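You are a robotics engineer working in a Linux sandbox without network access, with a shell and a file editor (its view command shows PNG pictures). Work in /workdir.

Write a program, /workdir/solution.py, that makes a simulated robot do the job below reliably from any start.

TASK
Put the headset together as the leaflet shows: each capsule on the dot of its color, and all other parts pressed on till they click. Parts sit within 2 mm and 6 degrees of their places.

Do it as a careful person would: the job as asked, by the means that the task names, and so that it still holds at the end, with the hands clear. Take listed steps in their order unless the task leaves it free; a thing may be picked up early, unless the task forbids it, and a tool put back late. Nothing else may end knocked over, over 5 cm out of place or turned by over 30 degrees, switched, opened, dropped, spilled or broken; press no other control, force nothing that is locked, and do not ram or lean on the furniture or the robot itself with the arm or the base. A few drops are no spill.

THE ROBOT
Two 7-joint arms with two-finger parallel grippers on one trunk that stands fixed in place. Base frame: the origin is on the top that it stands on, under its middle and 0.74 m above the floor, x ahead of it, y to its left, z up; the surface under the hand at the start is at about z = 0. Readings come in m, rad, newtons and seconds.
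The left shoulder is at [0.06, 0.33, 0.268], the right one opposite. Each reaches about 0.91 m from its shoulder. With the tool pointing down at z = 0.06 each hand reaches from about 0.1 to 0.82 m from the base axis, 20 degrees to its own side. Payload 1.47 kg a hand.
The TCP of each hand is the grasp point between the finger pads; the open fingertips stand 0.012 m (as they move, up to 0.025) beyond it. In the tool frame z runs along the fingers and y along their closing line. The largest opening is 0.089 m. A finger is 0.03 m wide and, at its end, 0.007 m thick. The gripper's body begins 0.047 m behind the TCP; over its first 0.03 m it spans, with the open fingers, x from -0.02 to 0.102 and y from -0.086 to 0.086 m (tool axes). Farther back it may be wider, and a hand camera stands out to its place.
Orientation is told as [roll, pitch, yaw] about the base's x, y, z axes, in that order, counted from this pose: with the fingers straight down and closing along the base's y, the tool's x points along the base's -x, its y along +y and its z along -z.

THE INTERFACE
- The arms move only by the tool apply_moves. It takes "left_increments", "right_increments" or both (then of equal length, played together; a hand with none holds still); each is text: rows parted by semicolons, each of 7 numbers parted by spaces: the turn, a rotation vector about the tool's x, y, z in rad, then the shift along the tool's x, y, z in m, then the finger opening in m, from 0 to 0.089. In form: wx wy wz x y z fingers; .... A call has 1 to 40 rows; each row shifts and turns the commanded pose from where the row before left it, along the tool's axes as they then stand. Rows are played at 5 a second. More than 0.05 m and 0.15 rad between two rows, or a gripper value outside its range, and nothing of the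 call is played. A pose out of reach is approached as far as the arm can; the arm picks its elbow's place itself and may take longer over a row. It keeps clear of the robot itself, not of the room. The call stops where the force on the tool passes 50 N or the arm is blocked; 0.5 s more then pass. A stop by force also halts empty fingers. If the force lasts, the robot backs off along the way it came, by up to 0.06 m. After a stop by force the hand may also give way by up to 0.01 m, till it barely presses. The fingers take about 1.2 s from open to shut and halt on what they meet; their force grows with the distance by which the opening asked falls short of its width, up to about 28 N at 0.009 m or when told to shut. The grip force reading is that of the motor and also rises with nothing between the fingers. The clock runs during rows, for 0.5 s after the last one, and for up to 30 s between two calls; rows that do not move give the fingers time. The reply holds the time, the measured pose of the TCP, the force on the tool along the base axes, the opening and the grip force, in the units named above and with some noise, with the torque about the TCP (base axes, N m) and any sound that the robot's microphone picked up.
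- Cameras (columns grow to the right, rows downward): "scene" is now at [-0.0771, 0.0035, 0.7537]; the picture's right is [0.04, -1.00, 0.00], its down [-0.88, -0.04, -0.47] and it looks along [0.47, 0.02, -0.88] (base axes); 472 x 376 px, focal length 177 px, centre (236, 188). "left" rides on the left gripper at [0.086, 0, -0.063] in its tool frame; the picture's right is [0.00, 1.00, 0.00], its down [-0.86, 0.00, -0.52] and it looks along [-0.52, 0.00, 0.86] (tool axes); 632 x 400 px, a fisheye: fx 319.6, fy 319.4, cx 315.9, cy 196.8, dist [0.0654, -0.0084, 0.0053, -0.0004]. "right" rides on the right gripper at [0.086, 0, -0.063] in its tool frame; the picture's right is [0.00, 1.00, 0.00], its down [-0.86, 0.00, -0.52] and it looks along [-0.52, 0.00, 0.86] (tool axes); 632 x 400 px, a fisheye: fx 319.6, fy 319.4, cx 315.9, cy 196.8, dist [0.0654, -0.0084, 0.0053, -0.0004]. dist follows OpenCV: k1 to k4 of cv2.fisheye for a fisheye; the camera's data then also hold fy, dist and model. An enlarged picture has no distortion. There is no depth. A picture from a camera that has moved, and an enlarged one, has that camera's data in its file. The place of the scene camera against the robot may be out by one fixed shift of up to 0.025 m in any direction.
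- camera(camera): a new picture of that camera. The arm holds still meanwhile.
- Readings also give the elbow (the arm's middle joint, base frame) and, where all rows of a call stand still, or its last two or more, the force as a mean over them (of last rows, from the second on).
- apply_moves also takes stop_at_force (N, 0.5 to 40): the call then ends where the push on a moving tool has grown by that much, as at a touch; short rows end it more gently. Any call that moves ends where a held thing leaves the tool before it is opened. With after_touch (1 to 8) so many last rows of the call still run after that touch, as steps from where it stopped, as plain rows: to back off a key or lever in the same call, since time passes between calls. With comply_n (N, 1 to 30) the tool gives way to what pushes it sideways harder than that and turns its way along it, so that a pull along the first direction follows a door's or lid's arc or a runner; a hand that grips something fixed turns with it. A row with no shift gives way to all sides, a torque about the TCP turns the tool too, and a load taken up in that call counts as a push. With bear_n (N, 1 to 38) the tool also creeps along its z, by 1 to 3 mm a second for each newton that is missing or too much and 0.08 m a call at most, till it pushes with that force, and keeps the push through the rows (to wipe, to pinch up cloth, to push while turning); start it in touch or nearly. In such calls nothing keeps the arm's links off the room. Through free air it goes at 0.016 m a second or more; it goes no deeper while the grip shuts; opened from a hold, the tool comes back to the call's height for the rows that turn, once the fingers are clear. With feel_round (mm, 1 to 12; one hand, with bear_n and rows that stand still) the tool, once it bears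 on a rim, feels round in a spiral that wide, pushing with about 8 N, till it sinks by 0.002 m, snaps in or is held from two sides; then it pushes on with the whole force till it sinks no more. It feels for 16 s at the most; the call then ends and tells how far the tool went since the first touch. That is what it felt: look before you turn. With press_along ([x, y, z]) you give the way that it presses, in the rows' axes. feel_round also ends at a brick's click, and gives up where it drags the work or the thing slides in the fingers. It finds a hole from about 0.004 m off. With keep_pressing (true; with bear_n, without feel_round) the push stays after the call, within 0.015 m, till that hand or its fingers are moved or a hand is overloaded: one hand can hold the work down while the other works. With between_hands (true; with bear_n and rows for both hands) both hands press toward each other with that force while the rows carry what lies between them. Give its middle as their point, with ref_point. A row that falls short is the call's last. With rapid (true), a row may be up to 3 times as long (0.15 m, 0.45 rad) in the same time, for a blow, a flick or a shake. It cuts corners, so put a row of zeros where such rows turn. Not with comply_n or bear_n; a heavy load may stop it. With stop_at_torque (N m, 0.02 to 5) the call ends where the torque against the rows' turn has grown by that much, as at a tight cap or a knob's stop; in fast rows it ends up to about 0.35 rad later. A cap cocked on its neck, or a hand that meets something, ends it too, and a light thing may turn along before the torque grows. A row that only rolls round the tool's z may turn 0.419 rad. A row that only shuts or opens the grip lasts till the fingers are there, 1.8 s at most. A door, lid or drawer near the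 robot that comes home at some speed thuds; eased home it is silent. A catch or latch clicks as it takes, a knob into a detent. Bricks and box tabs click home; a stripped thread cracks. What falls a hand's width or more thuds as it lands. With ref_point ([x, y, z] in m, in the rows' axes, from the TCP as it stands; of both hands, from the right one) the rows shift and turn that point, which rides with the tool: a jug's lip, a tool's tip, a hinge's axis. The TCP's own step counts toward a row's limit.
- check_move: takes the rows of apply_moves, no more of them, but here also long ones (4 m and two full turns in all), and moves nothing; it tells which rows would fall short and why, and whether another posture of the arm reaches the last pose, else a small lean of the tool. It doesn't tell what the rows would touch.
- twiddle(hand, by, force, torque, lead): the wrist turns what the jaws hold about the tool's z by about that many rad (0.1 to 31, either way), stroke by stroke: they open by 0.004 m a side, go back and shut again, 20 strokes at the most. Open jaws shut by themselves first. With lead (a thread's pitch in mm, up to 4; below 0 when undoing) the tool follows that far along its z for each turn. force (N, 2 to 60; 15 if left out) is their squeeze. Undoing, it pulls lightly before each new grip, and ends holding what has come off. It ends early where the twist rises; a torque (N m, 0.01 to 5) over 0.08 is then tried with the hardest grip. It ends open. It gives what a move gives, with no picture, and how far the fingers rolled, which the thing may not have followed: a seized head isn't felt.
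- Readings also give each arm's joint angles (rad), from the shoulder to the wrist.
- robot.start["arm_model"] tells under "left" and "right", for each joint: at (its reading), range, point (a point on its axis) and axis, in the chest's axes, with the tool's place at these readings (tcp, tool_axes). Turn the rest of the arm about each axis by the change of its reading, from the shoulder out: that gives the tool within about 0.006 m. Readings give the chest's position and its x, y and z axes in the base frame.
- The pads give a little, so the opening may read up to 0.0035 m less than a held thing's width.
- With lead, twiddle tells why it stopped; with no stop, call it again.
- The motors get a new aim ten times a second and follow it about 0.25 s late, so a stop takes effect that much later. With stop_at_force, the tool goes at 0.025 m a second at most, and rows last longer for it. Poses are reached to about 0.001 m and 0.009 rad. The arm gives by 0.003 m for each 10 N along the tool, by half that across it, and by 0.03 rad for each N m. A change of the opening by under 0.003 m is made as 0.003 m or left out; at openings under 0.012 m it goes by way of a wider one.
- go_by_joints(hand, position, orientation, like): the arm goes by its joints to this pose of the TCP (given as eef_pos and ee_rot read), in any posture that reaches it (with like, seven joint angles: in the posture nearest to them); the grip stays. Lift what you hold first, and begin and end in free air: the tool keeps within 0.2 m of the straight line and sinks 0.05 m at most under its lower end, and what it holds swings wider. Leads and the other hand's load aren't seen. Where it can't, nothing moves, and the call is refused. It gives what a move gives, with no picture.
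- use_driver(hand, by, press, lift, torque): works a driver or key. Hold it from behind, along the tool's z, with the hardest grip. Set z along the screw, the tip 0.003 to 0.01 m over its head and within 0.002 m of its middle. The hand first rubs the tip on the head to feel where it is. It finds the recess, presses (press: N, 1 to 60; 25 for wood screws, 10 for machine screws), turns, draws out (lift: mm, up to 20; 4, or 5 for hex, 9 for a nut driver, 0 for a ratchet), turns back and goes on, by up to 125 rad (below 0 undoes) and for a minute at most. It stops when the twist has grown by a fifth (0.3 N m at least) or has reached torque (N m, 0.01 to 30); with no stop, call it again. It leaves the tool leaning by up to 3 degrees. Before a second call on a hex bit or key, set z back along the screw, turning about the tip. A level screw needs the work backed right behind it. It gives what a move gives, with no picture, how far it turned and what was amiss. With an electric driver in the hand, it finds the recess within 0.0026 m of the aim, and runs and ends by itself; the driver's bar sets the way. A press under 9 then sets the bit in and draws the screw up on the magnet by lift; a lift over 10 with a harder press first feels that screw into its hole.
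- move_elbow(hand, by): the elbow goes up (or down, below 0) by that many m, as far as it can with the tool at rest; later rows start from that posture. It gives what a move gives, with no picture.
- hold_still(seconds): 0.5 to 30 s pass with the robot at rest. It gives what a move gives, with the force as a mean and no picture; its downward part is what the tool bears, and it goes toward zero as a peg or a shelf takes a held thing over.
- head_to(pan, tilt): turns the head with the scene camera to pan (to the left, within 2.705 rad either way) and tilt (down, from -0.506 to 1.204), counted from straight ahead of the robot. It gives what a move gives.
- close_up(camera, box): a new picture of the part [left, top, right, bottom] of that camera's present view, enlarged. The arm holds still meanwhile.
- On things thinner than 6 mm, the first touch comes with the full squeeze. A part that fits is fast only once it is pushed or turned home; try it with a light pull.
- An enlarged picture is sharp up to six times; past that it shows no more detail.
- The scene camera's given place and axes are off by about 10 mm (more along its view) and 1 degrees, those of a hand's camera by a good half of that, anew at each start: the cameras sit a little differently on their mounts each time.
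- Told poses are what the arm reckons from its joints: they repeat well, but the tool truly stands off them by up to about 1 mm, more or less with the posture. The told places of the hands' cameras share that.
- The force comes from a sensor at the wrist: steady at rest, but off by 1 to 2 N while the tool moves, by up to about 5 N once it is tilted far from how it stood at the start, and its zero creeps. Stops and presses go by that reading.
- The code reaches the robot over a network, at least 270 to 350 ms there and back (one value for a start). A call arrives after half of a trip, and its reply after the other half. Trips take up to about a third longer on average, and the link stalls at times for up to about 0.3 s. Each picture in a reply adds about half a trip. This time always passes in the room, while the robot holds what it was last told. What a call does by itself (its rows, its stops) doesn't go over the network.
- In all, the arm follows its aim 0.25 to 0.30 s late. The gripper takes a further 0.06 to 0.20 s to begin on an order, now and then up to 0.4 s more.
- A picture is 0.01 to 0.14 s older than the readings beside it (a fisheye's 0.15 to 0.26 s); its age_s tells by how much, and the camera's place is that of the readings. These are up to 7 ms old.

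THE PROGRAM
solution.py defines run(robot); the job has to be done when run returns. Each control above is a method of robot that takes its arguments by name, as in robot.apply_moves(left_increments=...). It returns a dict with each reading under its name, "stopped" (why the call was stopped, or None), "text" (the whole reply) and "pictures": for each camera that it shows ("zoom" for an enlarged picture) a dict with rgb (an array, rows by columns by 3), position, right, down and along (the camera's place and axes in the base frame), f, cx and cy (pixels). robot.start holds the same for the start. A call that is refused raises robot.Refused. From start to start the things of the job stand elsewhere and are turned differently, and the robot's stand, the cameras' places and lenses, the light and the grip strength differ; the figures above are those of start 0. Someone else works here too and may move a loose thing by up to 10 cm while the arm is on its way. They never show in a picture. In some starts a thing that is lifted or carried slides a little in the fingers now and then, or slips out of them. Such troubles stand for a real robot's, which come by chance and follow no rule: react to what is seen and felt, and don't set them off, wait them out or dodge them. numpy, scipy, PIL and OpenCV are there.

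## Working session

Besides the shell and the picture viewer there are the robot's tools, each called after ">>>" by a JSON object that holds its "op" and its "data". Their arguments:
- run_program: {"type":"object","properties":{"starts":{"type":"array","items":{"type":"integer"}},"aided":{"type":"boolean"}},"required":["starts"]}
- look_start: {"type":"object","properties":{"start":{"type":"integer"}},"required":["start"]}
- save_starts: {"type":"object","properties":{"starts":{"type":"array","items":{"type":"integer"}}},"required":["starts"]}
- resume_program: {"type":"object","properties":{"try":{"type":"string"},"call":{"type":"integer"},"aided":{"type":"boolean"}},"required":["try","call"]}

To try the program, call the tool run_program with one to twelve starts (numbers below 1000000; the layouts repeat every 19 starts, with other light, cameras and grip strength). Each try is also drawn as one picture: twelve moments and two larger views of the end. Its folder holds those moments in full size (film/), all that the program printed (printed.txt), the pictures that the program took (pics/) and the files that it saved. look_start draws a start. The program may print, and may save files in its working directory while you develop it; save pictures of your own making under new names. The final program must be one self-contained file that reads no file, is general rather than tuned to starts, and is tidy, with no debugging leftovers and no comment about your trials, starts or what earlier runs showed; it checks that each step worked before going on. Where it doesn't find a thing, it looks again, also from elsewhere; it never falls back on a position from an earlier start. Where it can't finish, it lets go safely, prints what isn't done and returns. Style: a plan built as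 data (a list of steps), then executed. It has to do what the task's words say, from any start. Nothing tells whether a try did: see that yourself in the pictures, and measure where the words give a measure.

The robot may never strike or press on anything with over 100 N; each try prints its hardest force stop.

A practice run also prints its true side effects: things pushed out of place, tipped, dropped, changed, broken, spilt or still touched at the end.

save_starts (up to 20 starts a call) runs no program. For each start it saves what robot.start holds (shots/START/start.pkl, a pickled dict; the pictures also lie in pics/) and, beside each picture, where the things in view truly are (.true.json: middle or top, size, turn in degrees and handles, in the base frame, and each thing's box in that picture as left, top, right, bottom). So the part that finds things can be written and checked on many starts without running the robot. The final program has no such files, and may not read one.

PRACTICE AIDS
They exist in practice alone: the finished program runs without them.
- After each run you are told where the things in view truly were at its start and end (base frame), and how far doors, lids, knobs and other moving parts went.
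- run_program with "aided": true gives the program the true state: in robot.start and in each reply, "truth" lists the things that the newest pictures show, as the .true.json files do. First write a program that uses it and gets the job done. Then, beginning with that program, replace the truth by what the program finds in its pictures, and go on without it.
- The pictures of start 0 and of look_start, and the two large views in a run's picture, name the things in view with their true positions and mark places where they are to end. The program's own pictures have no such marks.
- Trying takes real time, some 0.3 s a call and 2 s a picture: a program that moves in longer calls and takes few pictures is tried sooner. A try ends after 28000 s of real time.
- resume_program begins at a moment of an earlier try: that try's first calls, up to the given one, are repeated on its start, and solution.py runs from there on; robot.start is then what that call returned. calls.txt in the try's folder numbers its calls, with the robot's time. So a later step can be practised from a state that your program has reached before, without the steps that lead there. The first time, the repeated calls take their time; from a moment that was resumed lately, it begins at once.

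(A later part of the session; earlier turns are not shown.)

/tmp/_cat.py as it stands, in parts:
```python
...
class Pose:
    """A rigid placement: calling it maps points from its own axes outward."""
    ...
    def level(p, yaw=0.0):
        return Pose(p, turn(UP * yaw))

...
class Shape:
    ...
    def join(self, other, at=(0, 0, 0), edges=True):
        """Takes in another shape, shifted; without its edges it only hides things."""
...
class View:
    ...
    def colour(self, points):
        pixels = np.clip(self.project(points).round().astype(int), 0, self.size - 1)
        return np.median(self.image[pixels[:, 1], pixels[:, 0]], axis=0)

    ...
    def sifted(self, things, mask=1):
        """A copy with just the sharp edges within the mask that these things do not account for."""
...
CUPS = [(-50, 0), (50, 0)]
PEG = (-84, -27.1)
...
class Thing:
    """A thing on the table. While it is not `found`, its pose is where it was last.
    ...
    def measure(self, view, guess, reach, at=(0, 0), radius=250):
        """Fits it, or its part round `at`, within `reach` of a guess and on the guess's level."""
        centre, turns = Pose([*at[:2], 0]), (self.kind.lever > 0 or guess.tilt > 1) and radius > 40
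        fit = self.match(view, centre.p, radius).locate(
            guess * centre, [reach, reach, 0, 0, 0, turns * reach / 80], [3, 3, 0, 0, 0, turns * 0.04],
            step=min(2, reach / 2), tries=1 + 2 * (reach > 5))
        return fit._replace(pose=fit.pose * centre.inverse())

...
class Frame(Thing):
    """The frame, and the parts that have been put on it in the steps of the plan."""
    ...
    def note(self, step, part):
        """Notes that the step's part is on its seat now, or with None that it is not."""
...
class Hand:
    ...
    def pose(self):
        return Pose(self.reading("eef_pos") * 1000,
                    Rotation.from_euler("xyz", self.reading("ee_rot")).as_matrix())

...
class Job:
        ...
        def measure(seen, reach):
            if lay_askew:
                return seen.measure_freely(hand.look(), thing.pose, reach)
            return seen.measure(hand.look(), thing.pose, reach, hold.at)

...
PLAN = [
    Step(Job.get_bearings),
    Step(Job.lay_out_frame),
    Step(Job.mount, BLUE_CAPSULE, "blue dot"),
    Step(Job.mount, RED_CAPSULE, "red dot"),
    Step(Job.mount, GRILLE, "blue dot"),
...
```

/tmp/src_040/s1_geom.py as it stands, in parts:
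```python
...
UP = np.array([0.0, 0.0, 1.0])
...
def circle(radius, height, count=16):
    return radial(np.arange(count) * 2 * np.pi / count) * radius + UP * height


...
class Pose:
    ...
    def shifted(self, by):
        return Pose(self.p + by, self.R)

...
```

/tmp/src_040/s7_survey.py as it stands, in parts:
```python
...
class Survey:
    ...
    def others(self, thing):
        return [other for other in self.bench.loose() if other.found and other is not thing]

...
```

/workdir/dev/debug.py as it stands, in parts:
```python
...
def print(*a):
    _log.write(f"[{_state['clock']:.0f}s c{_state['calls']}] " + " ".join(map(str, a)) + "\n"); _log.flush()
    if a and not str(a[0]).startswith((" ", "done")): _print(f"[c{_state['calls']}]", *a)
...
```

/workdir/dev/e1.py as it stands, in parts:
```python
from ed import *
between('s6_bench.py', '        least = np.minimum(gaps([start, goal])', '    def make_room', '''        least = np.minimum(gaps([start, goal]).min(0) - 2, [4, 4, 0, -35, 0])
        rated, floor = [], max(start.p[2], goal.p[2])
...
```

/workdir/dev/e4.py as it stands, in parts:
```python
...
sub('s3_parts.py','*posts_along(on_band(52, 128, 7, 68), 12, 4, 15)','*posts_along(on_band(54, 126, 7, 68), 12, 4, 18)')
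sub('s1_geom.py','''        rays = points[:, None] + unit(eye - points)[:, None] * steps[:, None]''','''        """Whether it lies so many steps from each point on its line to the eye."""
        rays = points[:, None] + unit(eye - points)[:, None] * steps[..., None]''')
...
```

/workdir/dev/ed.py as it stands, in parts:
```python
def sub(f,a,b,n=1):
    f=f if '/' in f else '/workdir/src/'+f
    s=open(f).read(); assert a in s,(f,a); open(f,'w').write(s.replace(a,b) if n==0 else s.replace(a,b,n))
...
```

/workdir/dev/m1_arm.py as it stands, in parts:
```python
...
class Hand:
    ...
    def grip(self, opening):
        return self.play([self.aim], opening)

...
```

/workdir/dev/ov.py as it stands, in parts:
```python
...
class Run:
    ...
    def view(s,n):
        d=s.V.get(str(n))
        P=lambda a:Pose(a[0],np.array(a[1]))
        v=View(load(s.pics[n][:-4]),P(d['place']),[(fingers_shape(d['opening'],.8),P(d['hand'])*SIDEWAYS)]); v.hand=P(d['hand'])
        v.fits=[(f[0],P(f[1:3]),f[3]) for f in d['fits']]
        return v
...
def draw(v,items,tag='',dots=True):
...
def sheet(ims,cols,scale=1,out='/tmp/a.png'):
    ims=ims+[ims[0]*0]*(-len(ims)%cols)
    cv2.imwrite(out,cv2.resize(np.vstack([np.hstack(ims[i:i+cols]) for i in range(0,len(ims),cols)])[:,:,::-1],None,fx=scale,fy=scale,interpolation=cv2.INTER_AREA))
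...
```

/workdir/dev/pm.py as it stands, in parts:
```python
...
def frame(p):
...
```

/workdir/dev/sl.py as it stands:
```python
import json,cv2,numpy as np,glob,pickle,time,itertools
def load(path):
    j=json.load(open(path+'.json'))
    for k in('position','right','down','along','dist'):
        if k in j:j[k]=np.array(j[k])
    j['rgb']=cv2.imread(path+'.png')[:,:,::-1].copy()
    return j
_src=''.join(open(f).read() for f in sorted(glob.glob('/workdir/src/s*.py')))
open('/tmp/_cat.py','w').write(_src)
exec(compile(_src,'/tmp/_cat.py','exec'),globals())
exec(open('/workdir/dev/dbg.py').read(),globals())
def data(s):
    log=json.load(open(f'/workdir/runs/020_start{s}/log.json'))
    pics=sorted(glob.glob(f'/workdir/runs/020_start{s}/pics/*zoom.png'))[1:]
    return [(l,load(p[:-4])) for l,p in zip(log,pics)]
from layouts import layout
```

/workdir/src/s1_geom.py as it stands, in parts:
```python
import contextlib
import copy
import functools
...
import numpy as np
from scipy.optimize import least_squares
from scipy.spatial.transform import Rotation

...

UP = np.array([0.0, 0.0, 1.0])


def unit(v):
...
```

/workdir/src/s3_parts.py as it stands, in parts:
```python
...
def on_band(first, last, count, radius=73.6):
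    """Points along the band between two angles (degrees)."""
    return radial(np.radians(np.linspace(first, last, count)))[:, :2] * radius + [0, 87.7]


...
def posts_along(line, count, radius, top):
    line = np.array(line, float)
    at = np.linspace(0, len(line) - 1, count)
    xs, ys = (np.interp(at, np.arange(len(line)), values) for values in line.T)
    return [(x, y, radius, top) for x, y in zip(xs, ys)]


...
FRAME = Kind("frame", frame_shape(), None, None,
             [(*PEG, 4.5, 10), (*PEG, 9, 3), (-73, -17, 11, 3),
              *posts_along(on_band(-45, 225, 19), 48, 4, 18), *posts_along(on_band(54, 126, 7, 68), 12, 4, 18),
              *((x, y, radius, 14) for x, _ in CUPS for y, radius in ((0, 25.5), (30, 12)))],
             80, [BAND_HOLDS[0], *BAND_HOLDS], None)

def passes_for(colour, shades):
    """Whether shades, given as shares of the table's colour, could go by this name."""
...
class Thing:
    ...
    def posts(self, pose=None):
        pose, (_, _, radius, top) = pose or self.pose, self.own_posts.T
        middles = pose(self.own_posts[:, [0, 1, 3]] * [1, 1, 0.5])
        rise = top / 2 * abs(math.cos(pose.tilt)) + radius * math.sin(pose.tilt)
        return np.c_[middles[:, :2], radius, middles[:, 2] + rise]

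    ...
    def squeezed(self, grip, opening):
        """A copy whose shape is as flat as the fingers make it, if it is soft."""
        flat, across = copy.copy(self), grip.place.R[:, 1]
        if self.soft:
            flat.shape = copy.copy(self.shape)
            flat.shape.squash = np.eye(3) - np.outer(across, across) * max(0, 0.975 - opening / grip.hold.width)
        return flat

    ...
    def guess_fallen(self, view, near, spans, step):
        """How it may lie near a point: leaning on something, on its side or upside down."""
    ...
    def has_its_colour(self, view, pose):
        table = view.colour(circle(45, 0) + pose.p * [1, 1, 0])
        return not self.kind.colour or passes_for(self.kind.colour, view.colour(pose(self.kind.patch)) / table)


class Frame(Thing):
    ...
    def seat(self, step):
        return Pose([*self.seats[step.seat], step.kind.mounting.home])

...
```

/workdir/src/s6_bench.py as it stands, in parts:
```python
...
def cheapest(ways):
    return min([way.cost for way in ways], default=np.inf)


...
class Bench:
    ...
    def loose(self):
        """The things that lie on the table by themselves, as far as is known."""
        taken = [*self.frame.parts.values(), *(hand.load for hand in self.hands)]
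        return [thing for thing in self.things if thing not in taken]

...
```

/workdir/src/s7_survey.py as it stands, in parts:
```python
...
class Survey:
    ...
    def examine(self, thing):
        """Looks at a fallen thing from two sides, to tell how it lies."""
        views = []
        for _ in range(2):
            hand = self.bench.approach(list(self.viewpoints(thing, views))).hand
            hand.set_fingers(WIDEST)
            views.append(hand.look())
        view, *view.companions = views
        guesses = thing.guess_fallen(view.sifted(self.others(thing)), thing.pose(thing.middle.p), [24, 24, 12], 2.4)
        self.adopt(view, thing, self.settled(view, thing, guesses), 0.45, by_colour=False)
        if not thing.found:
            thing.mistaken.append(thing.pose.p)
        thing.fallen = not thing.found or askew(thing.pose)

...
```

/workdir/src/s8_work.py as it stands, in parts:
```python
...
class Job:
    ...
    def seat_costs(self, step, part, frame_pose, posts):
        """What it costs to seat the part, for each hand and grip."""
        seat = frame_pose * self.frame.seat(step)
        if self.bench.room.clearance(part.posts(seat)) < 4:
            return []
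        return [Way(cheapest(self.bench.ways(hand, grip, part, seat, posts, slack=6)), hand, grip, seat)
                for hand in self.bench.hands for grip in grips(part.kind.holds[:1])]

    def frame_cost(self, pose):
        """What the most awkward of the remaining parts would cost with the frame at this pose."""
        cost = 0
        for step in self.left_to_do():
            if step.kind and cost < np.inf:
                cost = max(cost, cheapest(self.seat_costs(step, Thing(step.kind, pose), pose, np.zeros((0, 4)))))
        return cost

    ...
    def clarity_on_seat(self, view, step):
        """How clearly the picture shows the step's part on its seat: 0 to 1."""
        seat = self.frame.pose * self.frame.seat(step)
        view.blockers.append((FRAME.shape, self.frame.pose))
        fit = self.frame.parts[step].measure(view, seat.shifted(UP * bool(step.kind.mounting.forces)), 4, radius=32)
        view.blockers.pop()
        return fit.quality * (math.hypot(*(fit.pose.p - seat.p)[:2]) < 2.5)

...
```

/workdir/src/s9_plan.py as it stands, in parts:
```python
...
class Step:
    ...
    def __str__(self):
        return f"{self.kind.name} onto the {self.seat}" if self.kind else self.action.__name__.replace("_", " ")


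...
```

```bash
cd /workdir/dev; grep -n "seen_height" fake.py; sed -i 's/Job.seen_height *= *lambda \([a-z]*\), *\([a-z]*\):.*/Job.seen_height=lambda j,h,t:0/' fake.py; grep -n "seen_height" fake.py; python3 ov.py 040_start69 3 0.7 63 68 69; awk '/picture 68/{f=1} /pick foam|shift foam/{f=0} f' ../runs/040_start69/log.txt | grep -E "fit|approach|found|kept|setback|sink 4" | cut -c1-130 | head -24
```

```text
42:    Job.held_pose=lambda j,h,v:h.load_pose; Job.seen_height=lambda j,h:h.load_pose.p[2]
42:    Job.held_pose=lambda j,h,v:h.load_pose; Job.seen_height=lambda j,h,t:0
[987s c491]     fit frame r12/250 q0.30/175 [437.3 476.3   0. ] y-0.31 moved 15.1
[987s c491] setback at boom onto the peg: the frame is not where it was
[992s c494]   approach left cost 3.4 [275.9 429.8  27. ] y-1.87 twist 0.8 reach 238
[997s c495]    sink 4 N -> True at 1.0 [275.6 430.7  27. ] clicks 4 F[-0.5 -0.8 -0.7]
[1006s c502]     found frame q0.74/556 [436.1 469.7   0. ] y-0.45
[1013s c505]   approach left cost -0.5 [294.8 436.9  57.1] y-1.57 t0.26 twist 1.1 reach 294
[1021s c510]   approach left cost -0.5 [324.5 385.4  57.1] y2.62 t0.26 twist -0.7 reach 325
[1043s c516]   approach left cost 2.0 [275.9 430.4  27.4] y1.26 twist -2.3 reach 238
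[1045s c518]     fit boom r12/250 q0.72/447 [281.  446.9  -0. ] y-0.31 moved 0.4
[1053s c523]     fit boom r4/250 q0.69/323 [281.  446.9  -0. ] y-0.31 moved 0.1
[1059s c527]   approach left cost 3.6 [341.6 467.   30.2] y1.12 twist -2.5 reach 312
[1059s c528]     fit frame r12/250 q0.61/359 [434.1 469.6  -0. ] y-0.46 moved 1.9
[1059s c528]     fit frame r1/15.5 q0.63/163 [435.  469.9  -0. ] y-0.46 moved 1.0
[1068s c532]    sink 4 N -> True at 5.7 [340.4 467.8  36.8] clicks 4 F[-0.5 -0.7 -1.1]
[1071s c534]    sink 4 N -> True at 5.4 [340.8 467.6  36.5] clicks 4 F[-0.4 -0.6 -1.2]
[1075s c536]    sink 4 N -> True at 0.7 [339.9 467.7  31.8] clicks 4 F[-0.5 -0.8 -0.3]
[1082s c542]   approach left cost 3.1 [343.2 475.   44.2] y1.12 twist -2.5 reach 318
[1084s c544]     fit boom r4/32 q0.59/140 [347.9 483.2   3.8] y-0.46 moved 1.5
```

View /tmp/a.png

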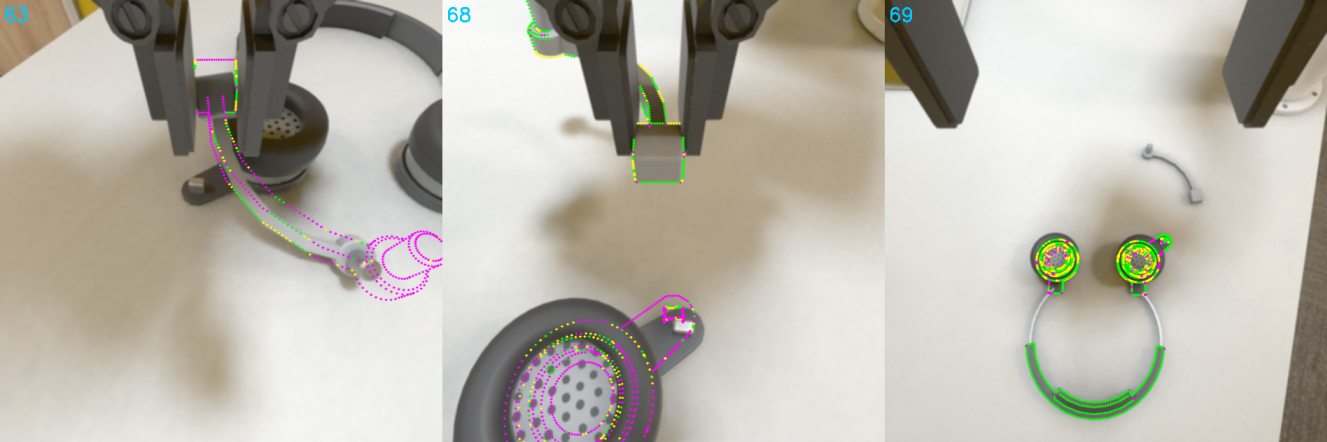

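```bash
cd /workdir/dev; grep -E "fit frame|frame q" ../runs/040_start69/log.txt | awk -F'c' '{split($2,a,"]"); if (a[1]>380 && a[1]<500) print}' | cut -c1-120 | tail -5; cat > /tmp/t1.py <<'EOF'
from ov import *
r=Run('040_start69'); v=r.view(68)
f=Frame(Pose.level([436.1,469.7,0],-0.45)); f.seats.update({"blue dot":CUPS[0],"red dot":CUPS[1]})
for st in PLAN[2:8]:
    t=Thing(st.kind,Pose()); t.clicked=bool(st.kind.mounting.forces); f.note(st,t)
ims=[]
for g in (f.pose, Pose.level([434.1,469.6,0],-0.46)):
  for reach in (12,5,1):
    fit=f.measure(v,g,reach,PEG); print(reach,fit.quality,fit.count,fit.pose.p,fit.pose.yaw)
ims=[draw(v,[(f.shape,fit.pose)]),draw(v,[(f.shape,f.pose)])]
sheet(ims,2,.8)
EOF
PYTHONPATH=. python3 /tmp/t1.py
```

```text
[795s c387]     fit frame r12/250 q0.69/488 [436.  458.8   0. ] y-0.35 moved 1.8
[795s c387]     fit frame r1/34.7 q0.77/272 [435.9 458.9   0. ] y-0.35 moved 0.1
[850s c422]     fit frame r12/250 q0.58/369 [438.1 458.9   0. ] y-0.34 moved 2.4
[850s c422]     fit frame r1/34.7 q0.71/261 [438.1 458.9   0. ] y-0.34 moved 0.0
[987s c491]     fit frame r12/250 q0.30/175 [437.3 476.3   0. ] y-0.31 moved 15.1Traceback (most recent call last):
  File "/tmp/t1.py", line 1, in <module>
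    from ov import *
  File "/workdir/dev/ov.py", line 3, in <module>
    from sl import *
  File "/workdir/dev/sl.py", line 1, in <module>
    import json,cv2,numpy as np,glob,pickle,time,itertools
ModuleNotFoundError: No module named 'cv2'
```

View /tmp/a.png

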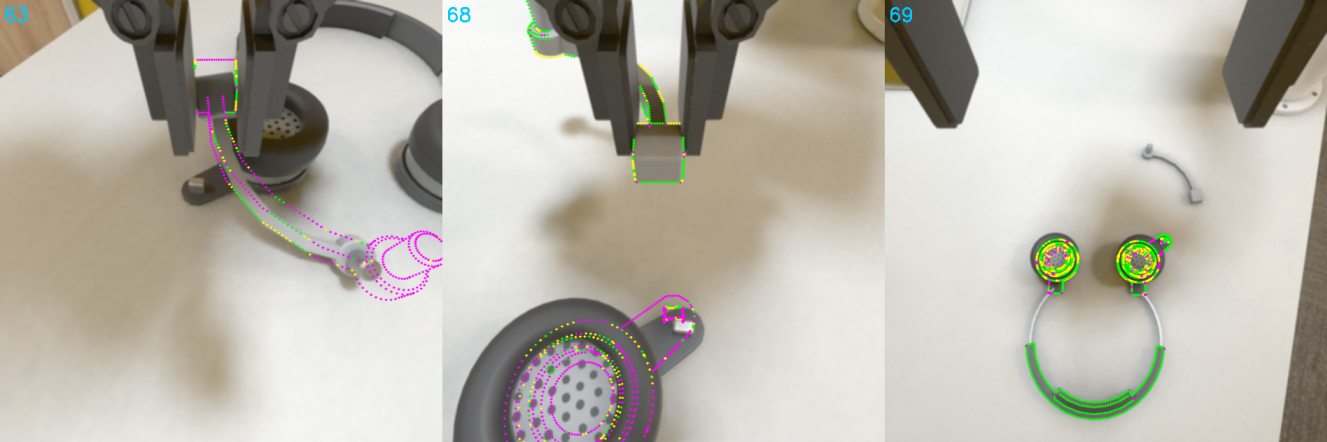

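```bash
cd /workdir; awk 'length>110{print FILENAME":"FNR": "length}' src/*.py; cat > dev/unused.py <<'EOF'
import ast,re,glob
s=''.join(open(f).read() for f in sorted(glob.glob('/workdir/src/s*.py'))); t=ast.parse(s)
names=set()
for n in ast.walk(t):
    if isinstance(n,(ast.FunctionDef,ast.ClassDef)): names.add(n.name)
    if isinstance(n,ast.Name) and isinstance(n.ctx,ast.Store): names.add(n.id)
    if isinstance(n,ast.Attribute) and isinstance(n.ctx,ast.Store): names.add(n.attr)
    if isinstance(n,ast.arg): names.add(n.arg)
    if isinstance(n,ast.alias): names.add((n.asname or n.name).split('.')[0])
print([n for n in names if len(re.findall(r'\b'+n+r'\b',s))<2])
for f in ast.walk(t):
    if isinstance(f,ast.FunctionDef):
        st={n.id for n in ast.walk(f) if isinstance(n,ast.Name) and isinstance(n.ctx,ast.Store)}|{a.arg for a in f.args.args}
        ld={n.id for n in ast.walk(f) if isinstance(n,ast.Name) and isinstance(n.ctx,ast.Load)}
        if st-ld-{'_','self'}: print(f.name,st-ld-{'_','self'})
EOF
python3 dev/unused.py; cd dev;  timeout 500 python3 fake.py 18 9 2>&1 | tail -3
```

```text
src/s3_parts.py:97: 111
src/s3_parts.py:160: 112
src/s3_parts.py:213: 111
src/s7_survey.py:97: 116
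src/s8_work.py:94: 113
src/s8_work.py:232: 116
src/s9_plan.py:10: 112
['__mul__', '__call__', '__str__', 'least_squares']
18 tiles 3 calls 267 rows 1264 cpu 19: SHIFT frame r0.4 r0.1 ->[ 225. -117.] | r0.6 r0.1 r0.1 | r0.1 r0.1 r0.1 | r0.1 r0.1 r0.1 | r0.0 r0.0 r0.0 | r0.0 r0.3 r0.0 | l0.4 l0.4 l0.1 | SHIFT boom r4.2* r1.8* ->[141.  97.] r1.4 r2.6 r1.3 | r0.1 r0.3 r0.1
9 tiles 9 calls 282 rows 1316 cpu 19: | r0.0 r0.1 r0.1 | l5.3 l0.1 l0.1 | l0.0 l0.1 l0.0 | l1.0 l0.1 l0.1 | l3.3 l0.4 l0.1 | SHIFT cushion r1.9* r1.6* ->[ 292. -279.] r0.1 r0.3 r0.0 | l0.5 l1.7 l1.4 | l0.5 l0.6 l0.4
```

```bash
cd /workdir; grep -n "least_squares" dev/*.py | head -3; cat > /tmp/e3.py <<'EOF'
from ed import *
sub('s1_geom.py','''import contextlib
''','''"""Puts the headset together in the order of its leaflet.

Each hand's camera is calibrated on its own fingers. The parts are found by fitting the edges of
their shapes to pictures, are measured again in the grip and at their seats, and are pressed on
until the microphone hears them click. After a setback the robot takes stock and tries again.
"""
import contextlib
''')
sub('s1_geom.py','from scipy.optimize import least_squares\n','')
sub('s3_parts.py','''              *posts_along(on_band(-45, 225, 19), 48, 4, 18), *posts_along(on_band(54, 126, 7, 68), 12, 4, 18),
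''','''              *posts_along(on_band(-45, 225, 19), 48, 4, 18),
              *posts_along(on_band(54, 126, 7, 68), 12, 4, 18),
''')
sub('s3_parts.py','''            flat.shape = copy.copy(self.shape)
            flat.shape.squash = np.eye(3) - np.outer(across, across) * max(0, 0.975 - opening / grip.hold.width)
''','''            flat.shape, dent = copy.copy(self.shape), max(0, 0.975 - opening / grip.hold.width)
            flat.shape.squash = np.eye(3) - np.outer(across, across) * dent
''')
sub('s3_parts.py','''        table = view.colour(circle(45, 0) + pose.p * [1, 1, 0])
        return not self.kind.colour or passes_for(self.kind.colour, view.colour(pose(self.kind.patch)) / table)
''','''        name, table = self.kind.colour, view.colour(circle(45, 0) + pose.p * [1, 1, 0])
        return not name or passes_for(name, view.colour(pose(self.kind.patch)) / table)
''')
sub('s7_survey.py','''        guesses = thing.guess_fallen(view.sifted(self.others(thing)), thing.pose(thing.middle.p), [24, 24, 12], 2.4)
''','''        sifted = view.sifted(self.others(thing))
        guesses = thing.guess_fallen(sifted, thing.pose(thing.middle.p), [24, 24, 12], 2.4)
''')
sub('s8_work.py','''                cost = max(cost, cheapest(self.seat_costs(step, Thing(step.kind, pose), pose, np.zeros((0, 4)))))
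''','''                cost = max(cost, cheapest(self.seat_costs(step, Thing(step.kind, pose), pose, NO_POSTS)))
''')
sub('s7_survey.py','np.zeros((0, 4))','NO_POSTS')
sub('s6_bench.py','np.zeros((0, 4))','NO_POSTS')
sub('s6_bench.py','''        return np.vstack([NO_POSTS, *(thing.posts() for thing in self.loose()
                                              if thing.found and thing not in but)])''','''        return np.vstack([NO_POSTS, *(thing.posts() for thing in self.loose()
                                      if thing.found and thing not in but)])''')
sub('s1_geom.py','''UP = np.array([0.0, 0.0, 1.0])
''','''UP = np.array([0.0, 0.0, 1.0])
NO_POSTS = np.zeros((0, 4))
''')
sub('s8_work.py','''        view.blockers.append((FRAME.shape, self.frame.pose))
        fit = self.frame.parts[step].measure(view, seat.shifted(UP * bool(step.kind.mounting.forces)), 4, radius=32)
''','''        unpressed = seat.shifted(UP * bool(step.kind.mounting.forces))
        view.blockers.append((FRAME.shape, self.frame.pose))
        fit = self.frame.parts[step].measure(view, unpressed, 4, radius=32)
''')
sub('s9_plan.py','''        return f"{self.kind.name} onto the {self.seat}" if self.kind else self.action.__name__.replace("_", " ")
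''','''        if self.kind:
            return f"{self.kind.name} onto the {self.seat}"
        return self.action.__name__.replace("_", " ")
''')
EOF
cd dev; PYTHONPATH=. python3 /tmp/e3.py; cd ..; awk 'length>110{print FILENAME":"FNR": "length}' src/*.py; ./build.sh; cd dev; timeout 500 python3 fake.py 0 2>&1 | tail -3 | cut -c1-100
```

```text
dev/c1.py:22:    x=least_squares(res,x,loss='soft_l1').x
dev/g2.py:17:from scipy.optimize import least_squares
dev/g2.py:24:r=least_squares(res,[0,0,0,0,0,0,332,9,-1.553,51]);print(r.x.round(2),r.fun.round(1))
1972 solution.py
0 tiles 6 calls 273 rows 1283 cpu 16: | r0.1 r0.0 r0.0 | l0.6 l0.0 l0.0 | l0.0 l0.0 l0.0 | r0.5 r0.1
```

>>> {"op": "run_program", "data": {"starts": [62,63,64,65,66,68,70,76,77,85,88,94]}}

```text
start 62: the program ran to its end; ended at 658 s after 361 calls; force stops 0; side effects: none; picture: runs/042_start62/film.png
truly, at the start (base frame, m): headset frame middle [0.377, -0.092, 0.009], turned -164.0 degrees; blue speaker capsule middle [0.273, 0.065, 0.009], turned 5.0 degrees; red speaker capsule middle [0.295, 0.163, 0.009], turned -159.0 degrees; speaker grille middle [0.375, 0.145, 0.008], turned 18.0 degrees; ear cushion middle [0.201, -0.154, 0.008], turned -104.0 degrees; speaker grille middle [0.28, -0.256, 0.008], turned -97.0 degrees; ear cushion middle [0.337, -0.341, 0.008], turned -171.0 degrees; microphone boom middle [0.171, 0.188, 0.012], turned 136.0 degrees; foam windscreen middle [0.244, -0.406, 0.012], turned -48.0 degrees; headset leaflet middle [0.644, -0.024, 0.133], turned -94.0 degrees
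truly, at the end (base frame, m): headset frame middle [0.388, -0.083, 0.009], turned -164.0 degrees; blue speaker capsule middle [0.411, -0.01, 0.014], turned -9.0 degrees; red speaker capsule middle [0.315, -0.037, 0.014], turned 171.0 degrees; speaker grille middle [0.411, -0.01, 0.018], turned 3.0 degrees; ear cushion middle [0.411, -0.01, 0.027], turned -119.0 degrees; speaker grille middle [0.315, -0.037, 0.018], turned -36.0 degrees; ear cushion middle [0.315, -0.037, 0.027], turned -126.0 degrees; microphone boom middle [0.402, 0.054, 0.015], turned -165.0 degrees; foam windscreen middle [0.367, 0.083, 0.025], turned 59.0 degrees; headset leaflet middle [0.644, -0.024, 0.133], turned -94.0 degrees
[c35] setback at blue capsule onto the blue dot: the grip on the blue capsule is not right
[c45] setback at blue capsule onto the blue dot: the blue capsule is not where it was
[c361] end: 658 s, 47 pictures, real 1021 s, cpu 107

start 63: the program ran to its end; ended at 693 s after 381 calls; force stops 0; side effects: none; picture: runs/042_start63/film.png
truly, at the start (base frame, m): headset frame middle [0.42, 0.169, 0.009], turned -97.0 degrees; blue speaker capsule middle [0.253, -0.053, 0.009], turned -53.0 degrees; red speaker capsule middle [0.237, 0.002, 0.009], turned 96.0 degrees; speaker grille middle [0.519, 0.416, 0.008], turned -55.0 degrees; ear cushion middle [0.461, 0.316, 0.008], turned 158.0 degrees; speaker grille middle [0.398, -0.069, 0.008], turned -54.0 degrees; ear cushion middle [0.43, -0.296, 0.008], turned 151.0 degrees; microphone boom middle [0.211, 0.239, 0.012], turned 37.0 degrees; foam windscreen middle [0.206, -0.12, 0.012], turned 127.0 degrees; headset leaflet middle [0.653, 0.059, 0.133], turned -88.0 degrees
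truly, at the end (base frame, m): headset frame middle [0.431, 0.166, 0.009], turned -98.0 degrees; blue speaker capsule middle [0.374, 0.216, 0.014], turned 30.0 degrees; red speaker capsule middle [0.36, 0.117, 0.014], turned 105.0 degrees; speaker grille middle [0.374, 0.216, 0.018], turned -94.0 degrees; ear cushion middle [0.374, 0.216, 0.027], turned 136.0 degrees; speaker grille middle [0.359, 0.117, 0.018], turned -54.0 degrees; ear cushion middle [0.359, 0.117, 0.027], turned -152.0 degrees; microphone boom middle [0.312, 0.233, 0.015], turned -98.0 degrees; foam windscreen middle [0.272, 0.213, 0.025], turned 162.0 degrees; headset leaflet middle [0.653, 0.059, 0.133], turned -88.0 degrees
[c102] setback at red capsule onto the red dot: the red capsule has left the fingers
[c381] end: 693 s, 53 pictures, real 1040 s, cpu 108

start 64: the program ran to its end; ended at 787 s after 425 calls; force stops 0; side effects: none; picture: runs/042_start64/film.png
truly, at the start (base frame, m): headset frame middle [0.372, -0.001, 0.009], turned -166.0 degrees; blue speaker capsule middle [0.182, 0.049, 0.009], turned -129.0 degrees; red speaker capsule middle [0.366, 0.23, 0.009], turned 49.0 degrees; speaker grille middle [0.209, -0.02, 0.008], turned -176.0 degrees; ear cushion middle [0.146, 0.13, 0.008], turned 35.0 degrees; speaker grille middle [0.427, -0.317, 0.008], turned -2.0 degrees; ear cushion middle [0.317, -0.223, 0.008], turned -80.0 degrees; microphone boom middle [0.267, 0.337, 0.012], turned -36.0 degrees; foam windscreen middle [0.388, -0.17, 0.012], turned 106.0 degrees; headset leaflet middle [0.664, -0.013, 0.133], turned -90.0 degrees
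truly, at the end (base frame, m): headset frame middle [0.377, 0.0, 0.009], turned -166.0 degrees; blue speaker capsule middle [0.402, 0.072, 0.014], turned -116.0 degrees; red speaker capsule middle [0.305, 0.048, 0.014], turned 41.0 degrees; speaker grille middle [0.402, 0.072, 0.018], turned -147.0 degrees; ear cushion middle [0.402, 0.072, 0.027], turned 64.0 degrees; speaker grille middle [0.305, 0.048, 0.018], turned 72.0 degrees; ear cushion middle [0.305, 0.048, 0.027], turned -38.0 degrees; microphone boom middle [0.394, 0.137, 0.015], turned -167.0 degrees; foam windscreen middle [0.361, 0.167, 0.025], turned 72.0 degrees
[c61] setback at blue capsule onto the blue dot: no hand gets there
[c124] setback at red capsule onto the red dot: the grip on the red capsule is not right
[c134] setback at red capsule onto the red dot: the red capsule is not where it was
[c425] end: 787 s, 54 pictures, real 1189 s, cpu 122

start 65: the program ran to its end; ended at 777 s after 426 calls; force stops 0; side effects: none; picture: runs/042_start65/film.png
truly, at the start (base frame, m): headset frame middle [0.265, 0.044, 0.009], turned -75.0 degrees; blue speaker capsule middle [0.195, -0.246, 0.009], turned 93.0 degrees; red speaker capsule middle [0.312, 0.307, 0.009], turned 100.0 degrees; speaker grille middle [0.236, 0.211, 0.008], turned 5.0 degrees; ear cushion middle [0.028, 0.213, 0.008], turned 150.0 degrees; speaker grille middle [0.177, -0.11, 0.008], turned 155.0 degrees; ear cushion middle [0.313, -0.249, 0.008], turned -12.0 degrees; microphone boom middle [0.357, 0.403, 0.012], turned 35.0 degrees; foam windscreen middle [0.363, -0.328, 0.012], turned -39.0 degrees; headset leaflet middle [0.541, 0.016, 0.133], turned -94.0 degrees
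truly, at the end (base frame, m): headset frame middle [0.27, 0.045, 0.009], turned -76.0 degrees; blue speaker capsule middle [0.198, 0.071, 0.014], turned 151.0 degrees; red speaker capsule middle [0.222, -0.027, 0.014], turned 86.0 degrees; speaker grille middle [0.198, 0.07, 0.018], turned -27.0 degrees; ear cushion middle [0.198, 0.07, 0.027], turned 149.0 degrees; speaker grille middle [0.222, -0.027, 0.018], turned 153.0 degrees; ear cushion middle [0.222, -0.027, 0.027], turned -15.0 degrees; microphone boom middle [0.134, 0.063, 0.015], turned -76.0 degrees; foam windscreen middle [0.105, 0.029, 0.025], turned 6.0 degrees
[c38] setback at blue capsule onto the blue dot: the blue capsule is not where it was
[c426] end: 777 s, 50 pictures, real 1184 s, cpu 116

start 66: the program ran to its end; ended at 802 s after 439 calls; force stops 0; side effects: none; picture: runs/042_start66/film.png
truly, at the start (base frame, m): headset frame middle [0.305, 0.015, 0.009], turned -89.0 degrees; blue speaker capsule middle [0.342, -0.286, 0.009], turned -2.0 degrees; red speaker capsule middle [0.13, -0.159, 0.009], turned 15.0 degrees; speaker grille middle [0.473, 0.17, 0.008], turned 126.0 degrees; ear cushion middle [0.013, 0.121, 0.008], turned 106.0 degrees; speaker grille middle [0.26, -0.145, 0.008], turned -163.0 degrees; ear cushion middle [0.172, -0.319, 0.008], turned -83.0 degrees; microphone boom middle [0.111, 0.089, 0.012], turned -94.0 degrees; headset leaflet middle [0.536, -0.111, 0.133], turned -87.0 degrees
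truly, at the end (base frame, m): headset frame middle [0.31, 0.012, 0.009], turned -88.0 degrees; blue speaker capsule middle [0.245, 0.051, 0.014], turned 17.0 degrees; speaker grille middle [0.248, -0.049, 0.018], turned -8.0 degrees; ear cushion middle [0.245, 0.051, 0.027], turned -87.0 degrees; speaker grille middle [0.245, 0.051, 0.018], turned -130.0 degrees; ear cushion middle [0.248, -0.049, 0.027], turned -20.0 degrees; microphone boom middle [0.18, 0.057, 0.015], turned -89.0 degrees; foam windscreen middle [0.144, 0.031, 0.025], turned 152.0 degrees
[c151] setback at grille onto the blue dot: the grille is not where it was
[c439] end: 801 s, 49 pictures, real 1168 s, cpu 126

start 68: the program ran to its end; ended at 639 s after 351 calls; force stops 0; side effects: none; picture: runs/042_start68/film.png
truly, at the start (base frame, m): headset frame middle [0.395, 0.13, 0.009], turned 10.0 degrees; blue speaker capsule middle [0.213, -0.015, 0.009], turned -90.0 degrees; red speaker capsule middle [0.22, 0.141, 0.009], turned 34.0 degrees; speaker grille middle [0.231, 0.08, 0.008], turned 84.0 degrees; ear cushion middle [0.481, 0.365, 0.008], turned -76.0 degrees; speaker grille middle [0.324, -0.1, 0.008], turned -15.0 degrees; ear cushion middle [0.437, -0.153, 0.008], turned 164.0 degrees; microphone boom middle [0.196, 0.303, 0.012], turned -23.0 degrees; foam windscreen middle [0.462, -0.036, 0.012], turned 21.0 degrees; headset leaflet middle [0.639, 0.153, 0.133], turned -92.0 degrees
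truly, at the end (base frame, m): headset frame middle [0.407, 0.129, 0.009], turned 9.0 degrees; blue speaker capsule middle [0.377, 0.06, 0.014], turned -109.0 degrees; red speaker capsule middle [0.476, 0.075, 0.014], turned 15.0 degrees; speaker grille middle [0.377, 0.059, 0.018], turned 34.0 degrees; ear cushion middle [0.475, 0.075, 0.027], turned 114.0 degrees; speaker grille middle [0.475, 0.075, 0.018], turned -51.0 degrees; ear cushion middle [0.377, 0.059, 0.027], turned -174.0 degrees; microphone boom middle [0.379, -0.006, 0.015], turned 9.0 degrees; foam windscreen middle [0.41, -0.038, 0.025], turned 26.0 degrees; headset leaflet middle [0.639, 0.153, 0.133], turned -92.0 degrees
[c85] setback at grille onto the blue dot: the grille is not where it was
[c351] end: 639 s, 45 pictures, real 982 s, cpu 108

start 70: the program ran to its end; ended at 1165 s after 585 calls; force stops 0; side effects: none; picture: runs/042_start70/film.png
truly, at the start (base frame, m): headset frame middle [0.381, -0.042, 0.009], turned -97.0 degrees; blue speaker capsule middle [0.441, -0.341, 0.009], turned 85.0 degrees; red speaker capsule middle [0.208, 0.022, 0.009], turned -32.0 degrees; speaker grille middle [0.38, -0.191, 0.008], turned -116.0 degrees; ear cushion middle [0.408, 0.205, 0.008], turned 57.0 degrees; speaker grille middle [0.323, -0.354, 0.008], turned 126.0 degrees; ear cushion middle [0.183, -0.055, 0.008], turned -95.0 degrees; microphone boom middle [0.146, 0.194, 0.012], turned 76.0 degrees; foam windscreen middle [0.471, -0.218, 0.012], turned -136.0 degrees; headset leaflet middle [0.64, -0.185, 0.133], turned -89.0 degrees
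truly, at the end (base frame, m): headset frame middle [0.39, -0.043, 0.009], turned -98.0 degrees; blue speaker capsule middle [0.332, 0.007, 0.014], turned 84.0 degrees; red speaker capsule middle [0.318, -0.093, 0.014], turned -56.0 degrees; speaker grille middle [0.332, 0.007, 0.018], turned -87.0 degrees; ear cushion middle [0.319, -0.092, 0.027], turned 21.0 degrees; speaker grille middle [0.319, -0.092, 0.018], turned 179.0 degrees; ear cushion middle [0.332, 0.007, 0.027], turned -95.0 degrees; microphone boom middle [0.269, 0.023, 0.015], turned -97.0 degrees; foam windscreen middle [0.23, 0.002, 0.025], turned -130.0 degrees
[c78] setback at blue capsule onto the blue dot: the grip on the blue capsule is not right
[c84] setback at blue capsule onto the blue dot: the blue capsule is not where it was
[c183] setback at blue capsule onto the blue dot: the blue capsule has slid in the fingers
[c281] setback at red capsule onto the red dot: the red capsule has slid in the fingers
[c490] setback at boom onto the peg: no hand gets there
[c585] end: 1165 s, 81 pictures, real 1640 s, cpu 269

start 76: the program ran to its end; ended at 899 s after 491 calls; force stops 0; side effects: none; picture: runs/042_start76/film.png
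truly, at the start (base frame, m): headset frame middle [0.395, 0.019, 0.009], turned -89.0 degrees; blue speaker capsule middle [0.188, -0.134, 0.009], turned 113.0 degrees; red speaker capsule middle [0.255, 0.237, 0.009], turned 66.0 degrees; speaker grille middle [0.327, -0.118, 0.008], turned 78.0 degrees; ear cushion middle [0.335, 0.202, 0.008], turned -130.0 degrees; speaker grille middle [0.48, -0.251, 0.008], turned -62.0 degrees; ear cushion middle [0.16, -0.242, 0.008], turned -151.0 degrees; microphone boom middle [0.499, 0.349, 0.012], turned -83.0 degrees; foam windscreen middle [0.373, -0.193, 0.012], turned 4.0 degrees; headset leaflet middle [0.622, 0.022, 0.133], turned -90.0 degrees
truly, at the end (base frame, m): headset frame middle [0.404, 0.014, 0.009], turned -92.0 degrees; blue speaker capsule middle [0.341, 0.057, 0.014], turned 82.0 degrees; red speaker capsule middle [0.338, -0.043, 0.014], turned 66.0 degrees; speaker grille middle [0.341, 0.057, 0.018], turned 91.0 degrees; ear cushion middle [0.341, 0.057, 0.027], turned -150.0 degrees; speaker grille middle [0.338, -0.043, 0.018], turned -20.0 degrees; ear cushion middle [0.338, -0.043, 0.027], turned -62.0 degrees; microphone boom middle [0.278, 0.066, 0.015], turned -91.0 degrees; foam windscreen middle [0.24, 0.042, 0.025], turned 55.0 degrees; headset leaflet middle [0.622, 0.022, 0.133], turned -90.0 degrees
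[c324] setback at cushion onto the red dot: the cushion does not go onto the red dot
[c470] setback at foam onto the pin: the foam has not clicked
[c491] end: 899 s, 62 pictures, real 1352 s, cpu 136

start 77: the program ran to its end; ended at 1047 s after 537 calls; force stops 0; side effects: none; picture: runs/042_start77/film.png
truly, at the start (base frame, m): headset frame middle [0.277, 0.321, 0.009], turned -36.0 degrees; blue speaker capsule middle [0.139, 0.021, 0.009], turned -130.0 degrees; red speaker capsule middle [0.542, 0.321, 0.009], turned 3.0 degrees; speaker grille middle [0.486, 0.367, 0.008], turned 60.0 degrees; ear cushion middle [0.345, 0.619, 0.008], turned 86.0 degrees; speaker grille middle [0.403, 0.089, 0.008], turned 59.0 degrees; ear cushion middle [0.267, -0.056, 0.008], turned -79.0 degrees; microphone boom middle [0.584, 0.413, 0.012], turned -40.0 degrees; foam windscreen middle [0.038, 0.229, 0.012], turned -171.0 degrees; headset leaflet middle [0.513, -0.059, 0.133], turned -138.0 degrees
truly, at the end (base frame, m): headset frame middle [0.334, 0.251, 0.009], turned -2.0 degrees; red speaker capsule middle [0.39, 0.185, 0.014], turned -59.0 degrees; speaker grille middle [0.39, 0.185, 0.018], turned 4.0 degrees; ear cushion middle [0.39, 0.185, 0.027], turned 25.0 degrees; speaker grille middle [0.29, 0.189, 0.018], turned 41.0 degrees; ear cushion middle [0.29, 0.189, 0.027], turned -63.0 degrees; microphone boom middle [0.28, 0.125, 0.015], turned -2.0 degrees; foam windscreen middle [0.305, 0.088, 0.025], turned -150.0 degrees; headset leaflet middle [0.513, -0.059, 0.133], turned -138.0 degrees
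[c81] setback at red capsule onto the red dot: the right hand did not get through
[c113] setback at grille onto the blue dot: the right hand did not get through
[c164] setback at grille onto the red dot: the grille has slid in the fingers
[c242] setback at cushion onto the blue dot: the cushion has slid in the fingers
[c323] setback at cushion onto the blue dot: the cushion has left the fingers
[c329] setback at cushion onto the blue dot: the right hand did not get through
[c331] setback at cushion onto the blue dot: the right hand did not get through
[c537] end: 1047 s, 70 pictures, real 1558 s, cpu 258

start 85: the program ran to its end; ended at 681 s after 409 calls; force stops 0; side effects: none; picture: runs/042_start85/film.png
truly, at the start (base frame, m): headset frame middle [0.305, 0.015, 0.009], turned -89.0 degrees; blue speaker capsule middle [0.342, -0.286, 0.009], turned -2.0 degrees; red speaker capsule middle [0.13, -0.159, 0.009], turned 15.0 degrees; speaker grille middle [0.473, 0.169, 0.008], turned 126.0 degrees; ear cushion middle [0.013, 0.121, 0.008], turned 106.0 degrees; speaker grille middle [0.26, -0.145, 0.008], turned -163.0 degrees; ear cushion middle [0.172, -0.319, 0.008], turned -83.0 degrees; microphone boom middle [0.111, 0.089, 0.012], turned -94.0 degrees; foam windscreen middle [0.11, -0.073, 0.012], turned 109.0 degrees; headset leaflet middle [0.536, -0.111, 0.133], turned -87.0 degrees
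truly, at the end (base frame, m): headset frame middle [0.309, 0.01, 0.009], turned -89.0 degrees; blue speaker capsule middle [0.244, 0.05, 0.014], turned -46.0 degrees; red speaker capsule middle [0.246, -0.05, 0.014], turned -15.0 degrees; speaker grille middle [0.246, -0.05, 0.018], turned -9.0 degrees; ear cushion middle [0.245, 0.05, 0.027], turned -88.0 degrees; speaker grille middle [0.245, 0.05, 0.018], turned -147.0 degrees; ear cushion middle [0.246, -0.05, 0.027], turned -35.0 degrees; microphone boom middle [0.18, 0.057, 0.015], turned -89.0 degrees; foam windscreen middle [0.144, 0.03, 0.025], turned 139.0 degrees
[c409] end: 681 s, 46 pictures, real 1014 s, cpu 83

start 88: the simulator could not run this start; take another

start 94: the program ran to its end; ended at 671 s after 383 calls; force stops 0; side effects: none; picture: runs/042_start94/film.png
truly, at the start (base frame, m): headset frame middle [0.234, -0.341, 0.009], turned -180.0 degrees; blue speaker capsule middle [0.227, -0.187, 0.009], turned 58.0 degrees; red speaker capsule middle [0.196, 0.109, 0.009], turned 177.0 degrees; speaker grille middle [0.379, 0.078, 0.008], turned 104.0 degrees; ear cushion middle [0.525, 0.128, 0.008], turned -10.0 degrees; speaker grille middle [0.275, -0.044, 0.008], turned -6.0 degrees; ear cushion middle [0.377, -0.308, 0.008], turned 58.0 degrees; microphone boom middle [0.073, 0.141, 0.012], turned -74.0 degrees; foam windscreen middle [0.347, -0.477, 0.012], turned -3.0 degrees; headset leaflet middle [0.586, -0.178, 0.133], turned -90.0 degrees
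truly, at the end (base frame, m): headset frame middle [0.236, -0.177, 0.009], turned -179.0 degrees; blue speaker capsule middle [0.277, -0.112, 0.014], turned 59.0 degrees; red speaker capsule middle [0.177, -0.114, 0.014], turned 161.0 degrees; speaker grille middle [0.177, -0.113, 0.018], turned 120.0 degrees; ear cushion middle [0.177, -0.113, 0.027], turned -99.0 degrees; speaker grille middle [0.277, -0.112, 0.018], turned -20.0 degrees; ear cushion middle [0.277, -0.112, 0.027], turned 101.0 degrees; microphone boom middle [0.283, -0.047, 0.015], turned -179.0 degrees; foam windscreen middle [0.257, -0.011, 0.025], turned 75.0 degrees; headset leaflet middle [0.586, -0.178, 0.133], turned -90.0 degrees
[c383] end: 670 s, 48 pictures, real 1014 s, cpu 87
```

```bash
cd /workdir; cp -r src /tmp/src_042; ls runs/042_start76; F='s/: the force on the tool changed by as much as was asked//'; awk '/place cushion onto the red/{f=1} /pick boom|shift boom/{f=0} f' runs/042_start76/log.txt | grep -E "load q|fit frame r1/|sink 4|height|fingers|setback|heard [sp]|left the|picture|lined" | cut -c1-110 | sed "$F" | head -48;  awk '/place foam/{f=1} f' runs/042_start76/log.txt | grep -E "load q|sink|height|fit foam|setback|heard [sp]|left the|picture" | cut -c1-110 | sed "$F"
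```

```text
calls.txt
film
film.png
log.txt
pics
printed.txt
solution.py
views.json
[545s c292]    picture 38 right [313.7 -61.2  91.7] y-2.34 open 48.9
[545s c292]     load q0.78/159 shift [-0.   0.2  0. ] tilt 0.00
[545s c292]     fit frame r1/34.7 q0.82/265 [334.3   9.6  -0. ] y-1.56 moved 0.0
[552s c295]    lined up [0.4 0.1 0.2]
[554s c296]    fingers 53.5 -> 55.2 5.6 N
[556s c297]    sink 4 N -> False at 1.0 [335.4 -39.9  48.1] clicks 1 F[ 0.  -0.3  1.7]
[556s c298]    picture 39 right [335.4 -39.9  48.1] y-2.35 open 55.2
[556s c298]    height 4.5 (by hand 1.8)
[558s c299]    fingers 49 -> 54.9 26.7 N
[564s c304]    picture 40 right [314.1 -62.3  91.1] y-2.35 open 54.9
[564s c304]     load q0.42/162 shift [ 0.1  0.2 -0. ] tilt 0.00
[564s c304]     fit frame r1/34.7 q0.81/264 [334.3   9.5  -0. ] y-1.56 moved 0.0
[571s c307]    lined up [ 0.2  0.6 -0.4]
[573s c308]    fingers 53.5 -> 55.2 6.1 N
[575s c309]    sink 4 N -> False at -0.1 [335.2 -40.2  47. ] clicks 1 F[ 0.7  0.3 -0.8]
[575s c310]    picture 41 right [335.2 -40.2  47. ] y-2.35 open 55.2
[575s c310]    height 3.5 (by hand 0.7)
[577s c311]    fingers 49 -> 54.9 26.6 N
[583s c316]    picture 42 right [313.7 -62.4  91.4] y-2.35 open 54.9
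[583s c316]     load q0.41/162 shift [ 0.1  0.2 -0. ] tilt 0.00
[583s c316]     fit frame r1/34.7 q0.81/264 [334.4   9.8  -0. ] y-1.56 moved 0.0
[589s c319]    lined up [-0.1 -0.1  0.5]
[590s c320]    fingers 53.5 -> 55.2 6.4 N
[593s c321]    sink 4 N -> False at 0.0 [335.  -40.1  47.1] clicks 1 F[ 0.7  0.2 -1.1]
[593s c322]    picture 43 right [335.  -40.1  47.1] y-2.35 open 55.2
[593s c322]    height 3.5 (by hand 0.8)
[595s c323]    fingers 49 -> 54.9 26.5 N
[597s c324] setback at cushion onto the red dot: the cushion does not go onto the red dot
[607s c328]    sink 4 N -> True at 0.9 [255.2 -40.2  27.2] clicks 1 F[ 0.7 -0.1  0.1]
[621s c339]    picture 44 right [246.1  -7.3  98.4] y-1.31 t0.26 open 88.8
[646s c353]    picture 45 left [246.1 -72.9  98.7] y1.31 t0.26 open 88.8
[668s c358]    picture 46 left [254.9 -40.1  71.6] y2.11 open 70.8
[675s c361]    fingers 49 -> 50.4 3.9 N
[676s c362]    fingers 49 -> 50.4 4.3 N
[676s c363]    picture 47 left [255.1 -40.9  26.5] y2.12 open 50.4
[684s c369]    picture 48 left [312.8 -19.8  90.3] y2.37 open 50.4
[684s c369]     load q0.77/157 shift [ 0.2 -0.1 -0. ] tilt 0.01
[684s c369]     fit frame r1/34.7 q0.73/270 [334.   10.3  -0. ] y-1.56 moved 0.0
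[691s c372]    lined up [-0.5 -0.3  0.2]
[693s c373]    fingers 53.5 -> 55.2 5.1 N
[695s c374]    sink 4 N -> False at 0.2 [334.8 -40.   46.5] clicks 2 F[-0.3  0.4  0.2]
[695s c375]    picture 49 left [334.8 -40.   46.5] y2.37 open 55.2
[695s c375]    height 1.0 (by hand 1.0)
[705s c383]    picture 50 left [313.3 -19.1 109.3] y2.37 open 36.0
[714s c386]     ! 14 (left hand) | heard snap
[822s c447]    picture 57 right [227.4  10.2  86.3] y-1.82 open 17.1
[822s c447]     load q0.74/69 shift [ 0.4 -0.  -0. ] tilt 0.00
[827s c449]    sink 5 N -> False at 0.1 [238.6  36.9  63.1] clicks 1 F[ 0.2  0.2 -1. ]
[835s c453]    sink 4 N -> False at -0.2 [238.4  37.8  42.6] clicks 1 F[ 0.2  0.4 -0.9]
[835s c454]    picture 58 right [238.4  37.8  42.6] y-1.82 open 19.5
[835s c454]    height 6.5 (by hand 0.6)
[837s c455]     ! 1 (right hand): the held thing left the tool | heard None
[837s c456]    picture 59 right [238.6  37.8  42.8] y-1.82 open 20.4
[837s c456]     fit foam r2/250 q0.33/72 [237.4  34.7  13.6] y-1.82 moved 3.1
[848s c464]    picture 60 right [230.5   8.3 110.5] y-1.82 open 0.0
[848s c464]     fit foam r4/32 q0.57/98 [238.2  36.   13.8] y-1.56 moved 1.1
[853s c466]    sink 5 N -> False at 0.7 [237.8  36.6  65.9] clicks 1 F[-0.2  0.4  1.2]
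[855s c467]    sink 9 N -> True at 13.8 [237.6  36.9  64.5] clicks 1 F[-0.2 -0.7  2.1]
[858s c468]    sink 16 N -> True at 16.4 [237.4  37.   63.6] clicks 1 F[-0.9 -1.   2.7]
[860s c469]    sink 24 N -> True at 16.6 [237.7  37.   59.8] clicks 1 F[-0.4  0.5 -0.3]
[862s c470] setback at foam onto the pin: the foam has not clicked
[883s c483]    picture 61 left [223.4  63.6 110.9] y2.11 open 0.0
[883s c483]     fit foam r4/32 q0.72/98 [238.9  42.6  13.8] y-1.56 moved 5.7
[883s c483]     fit foam r4/32 q0.73/98 [238.9  42.6  13.8] y-1.60 moved 0.0
[889s c485]    sink 5 N -> False at -0.3 [238.8  42.1  64.9] clicks 4 F[ 0.1  0.2 -0.3]
[892s c486]     ! 9 (left hand) | heard snap
[892s c486]    sink 9 N -> True at 7.4 [239.   41.3  58.1] clicks 5 F[0.3 0.6 1.1]
[899s c491] end: 899 s, 62 pictures, real 1352 s, cpu 136
```

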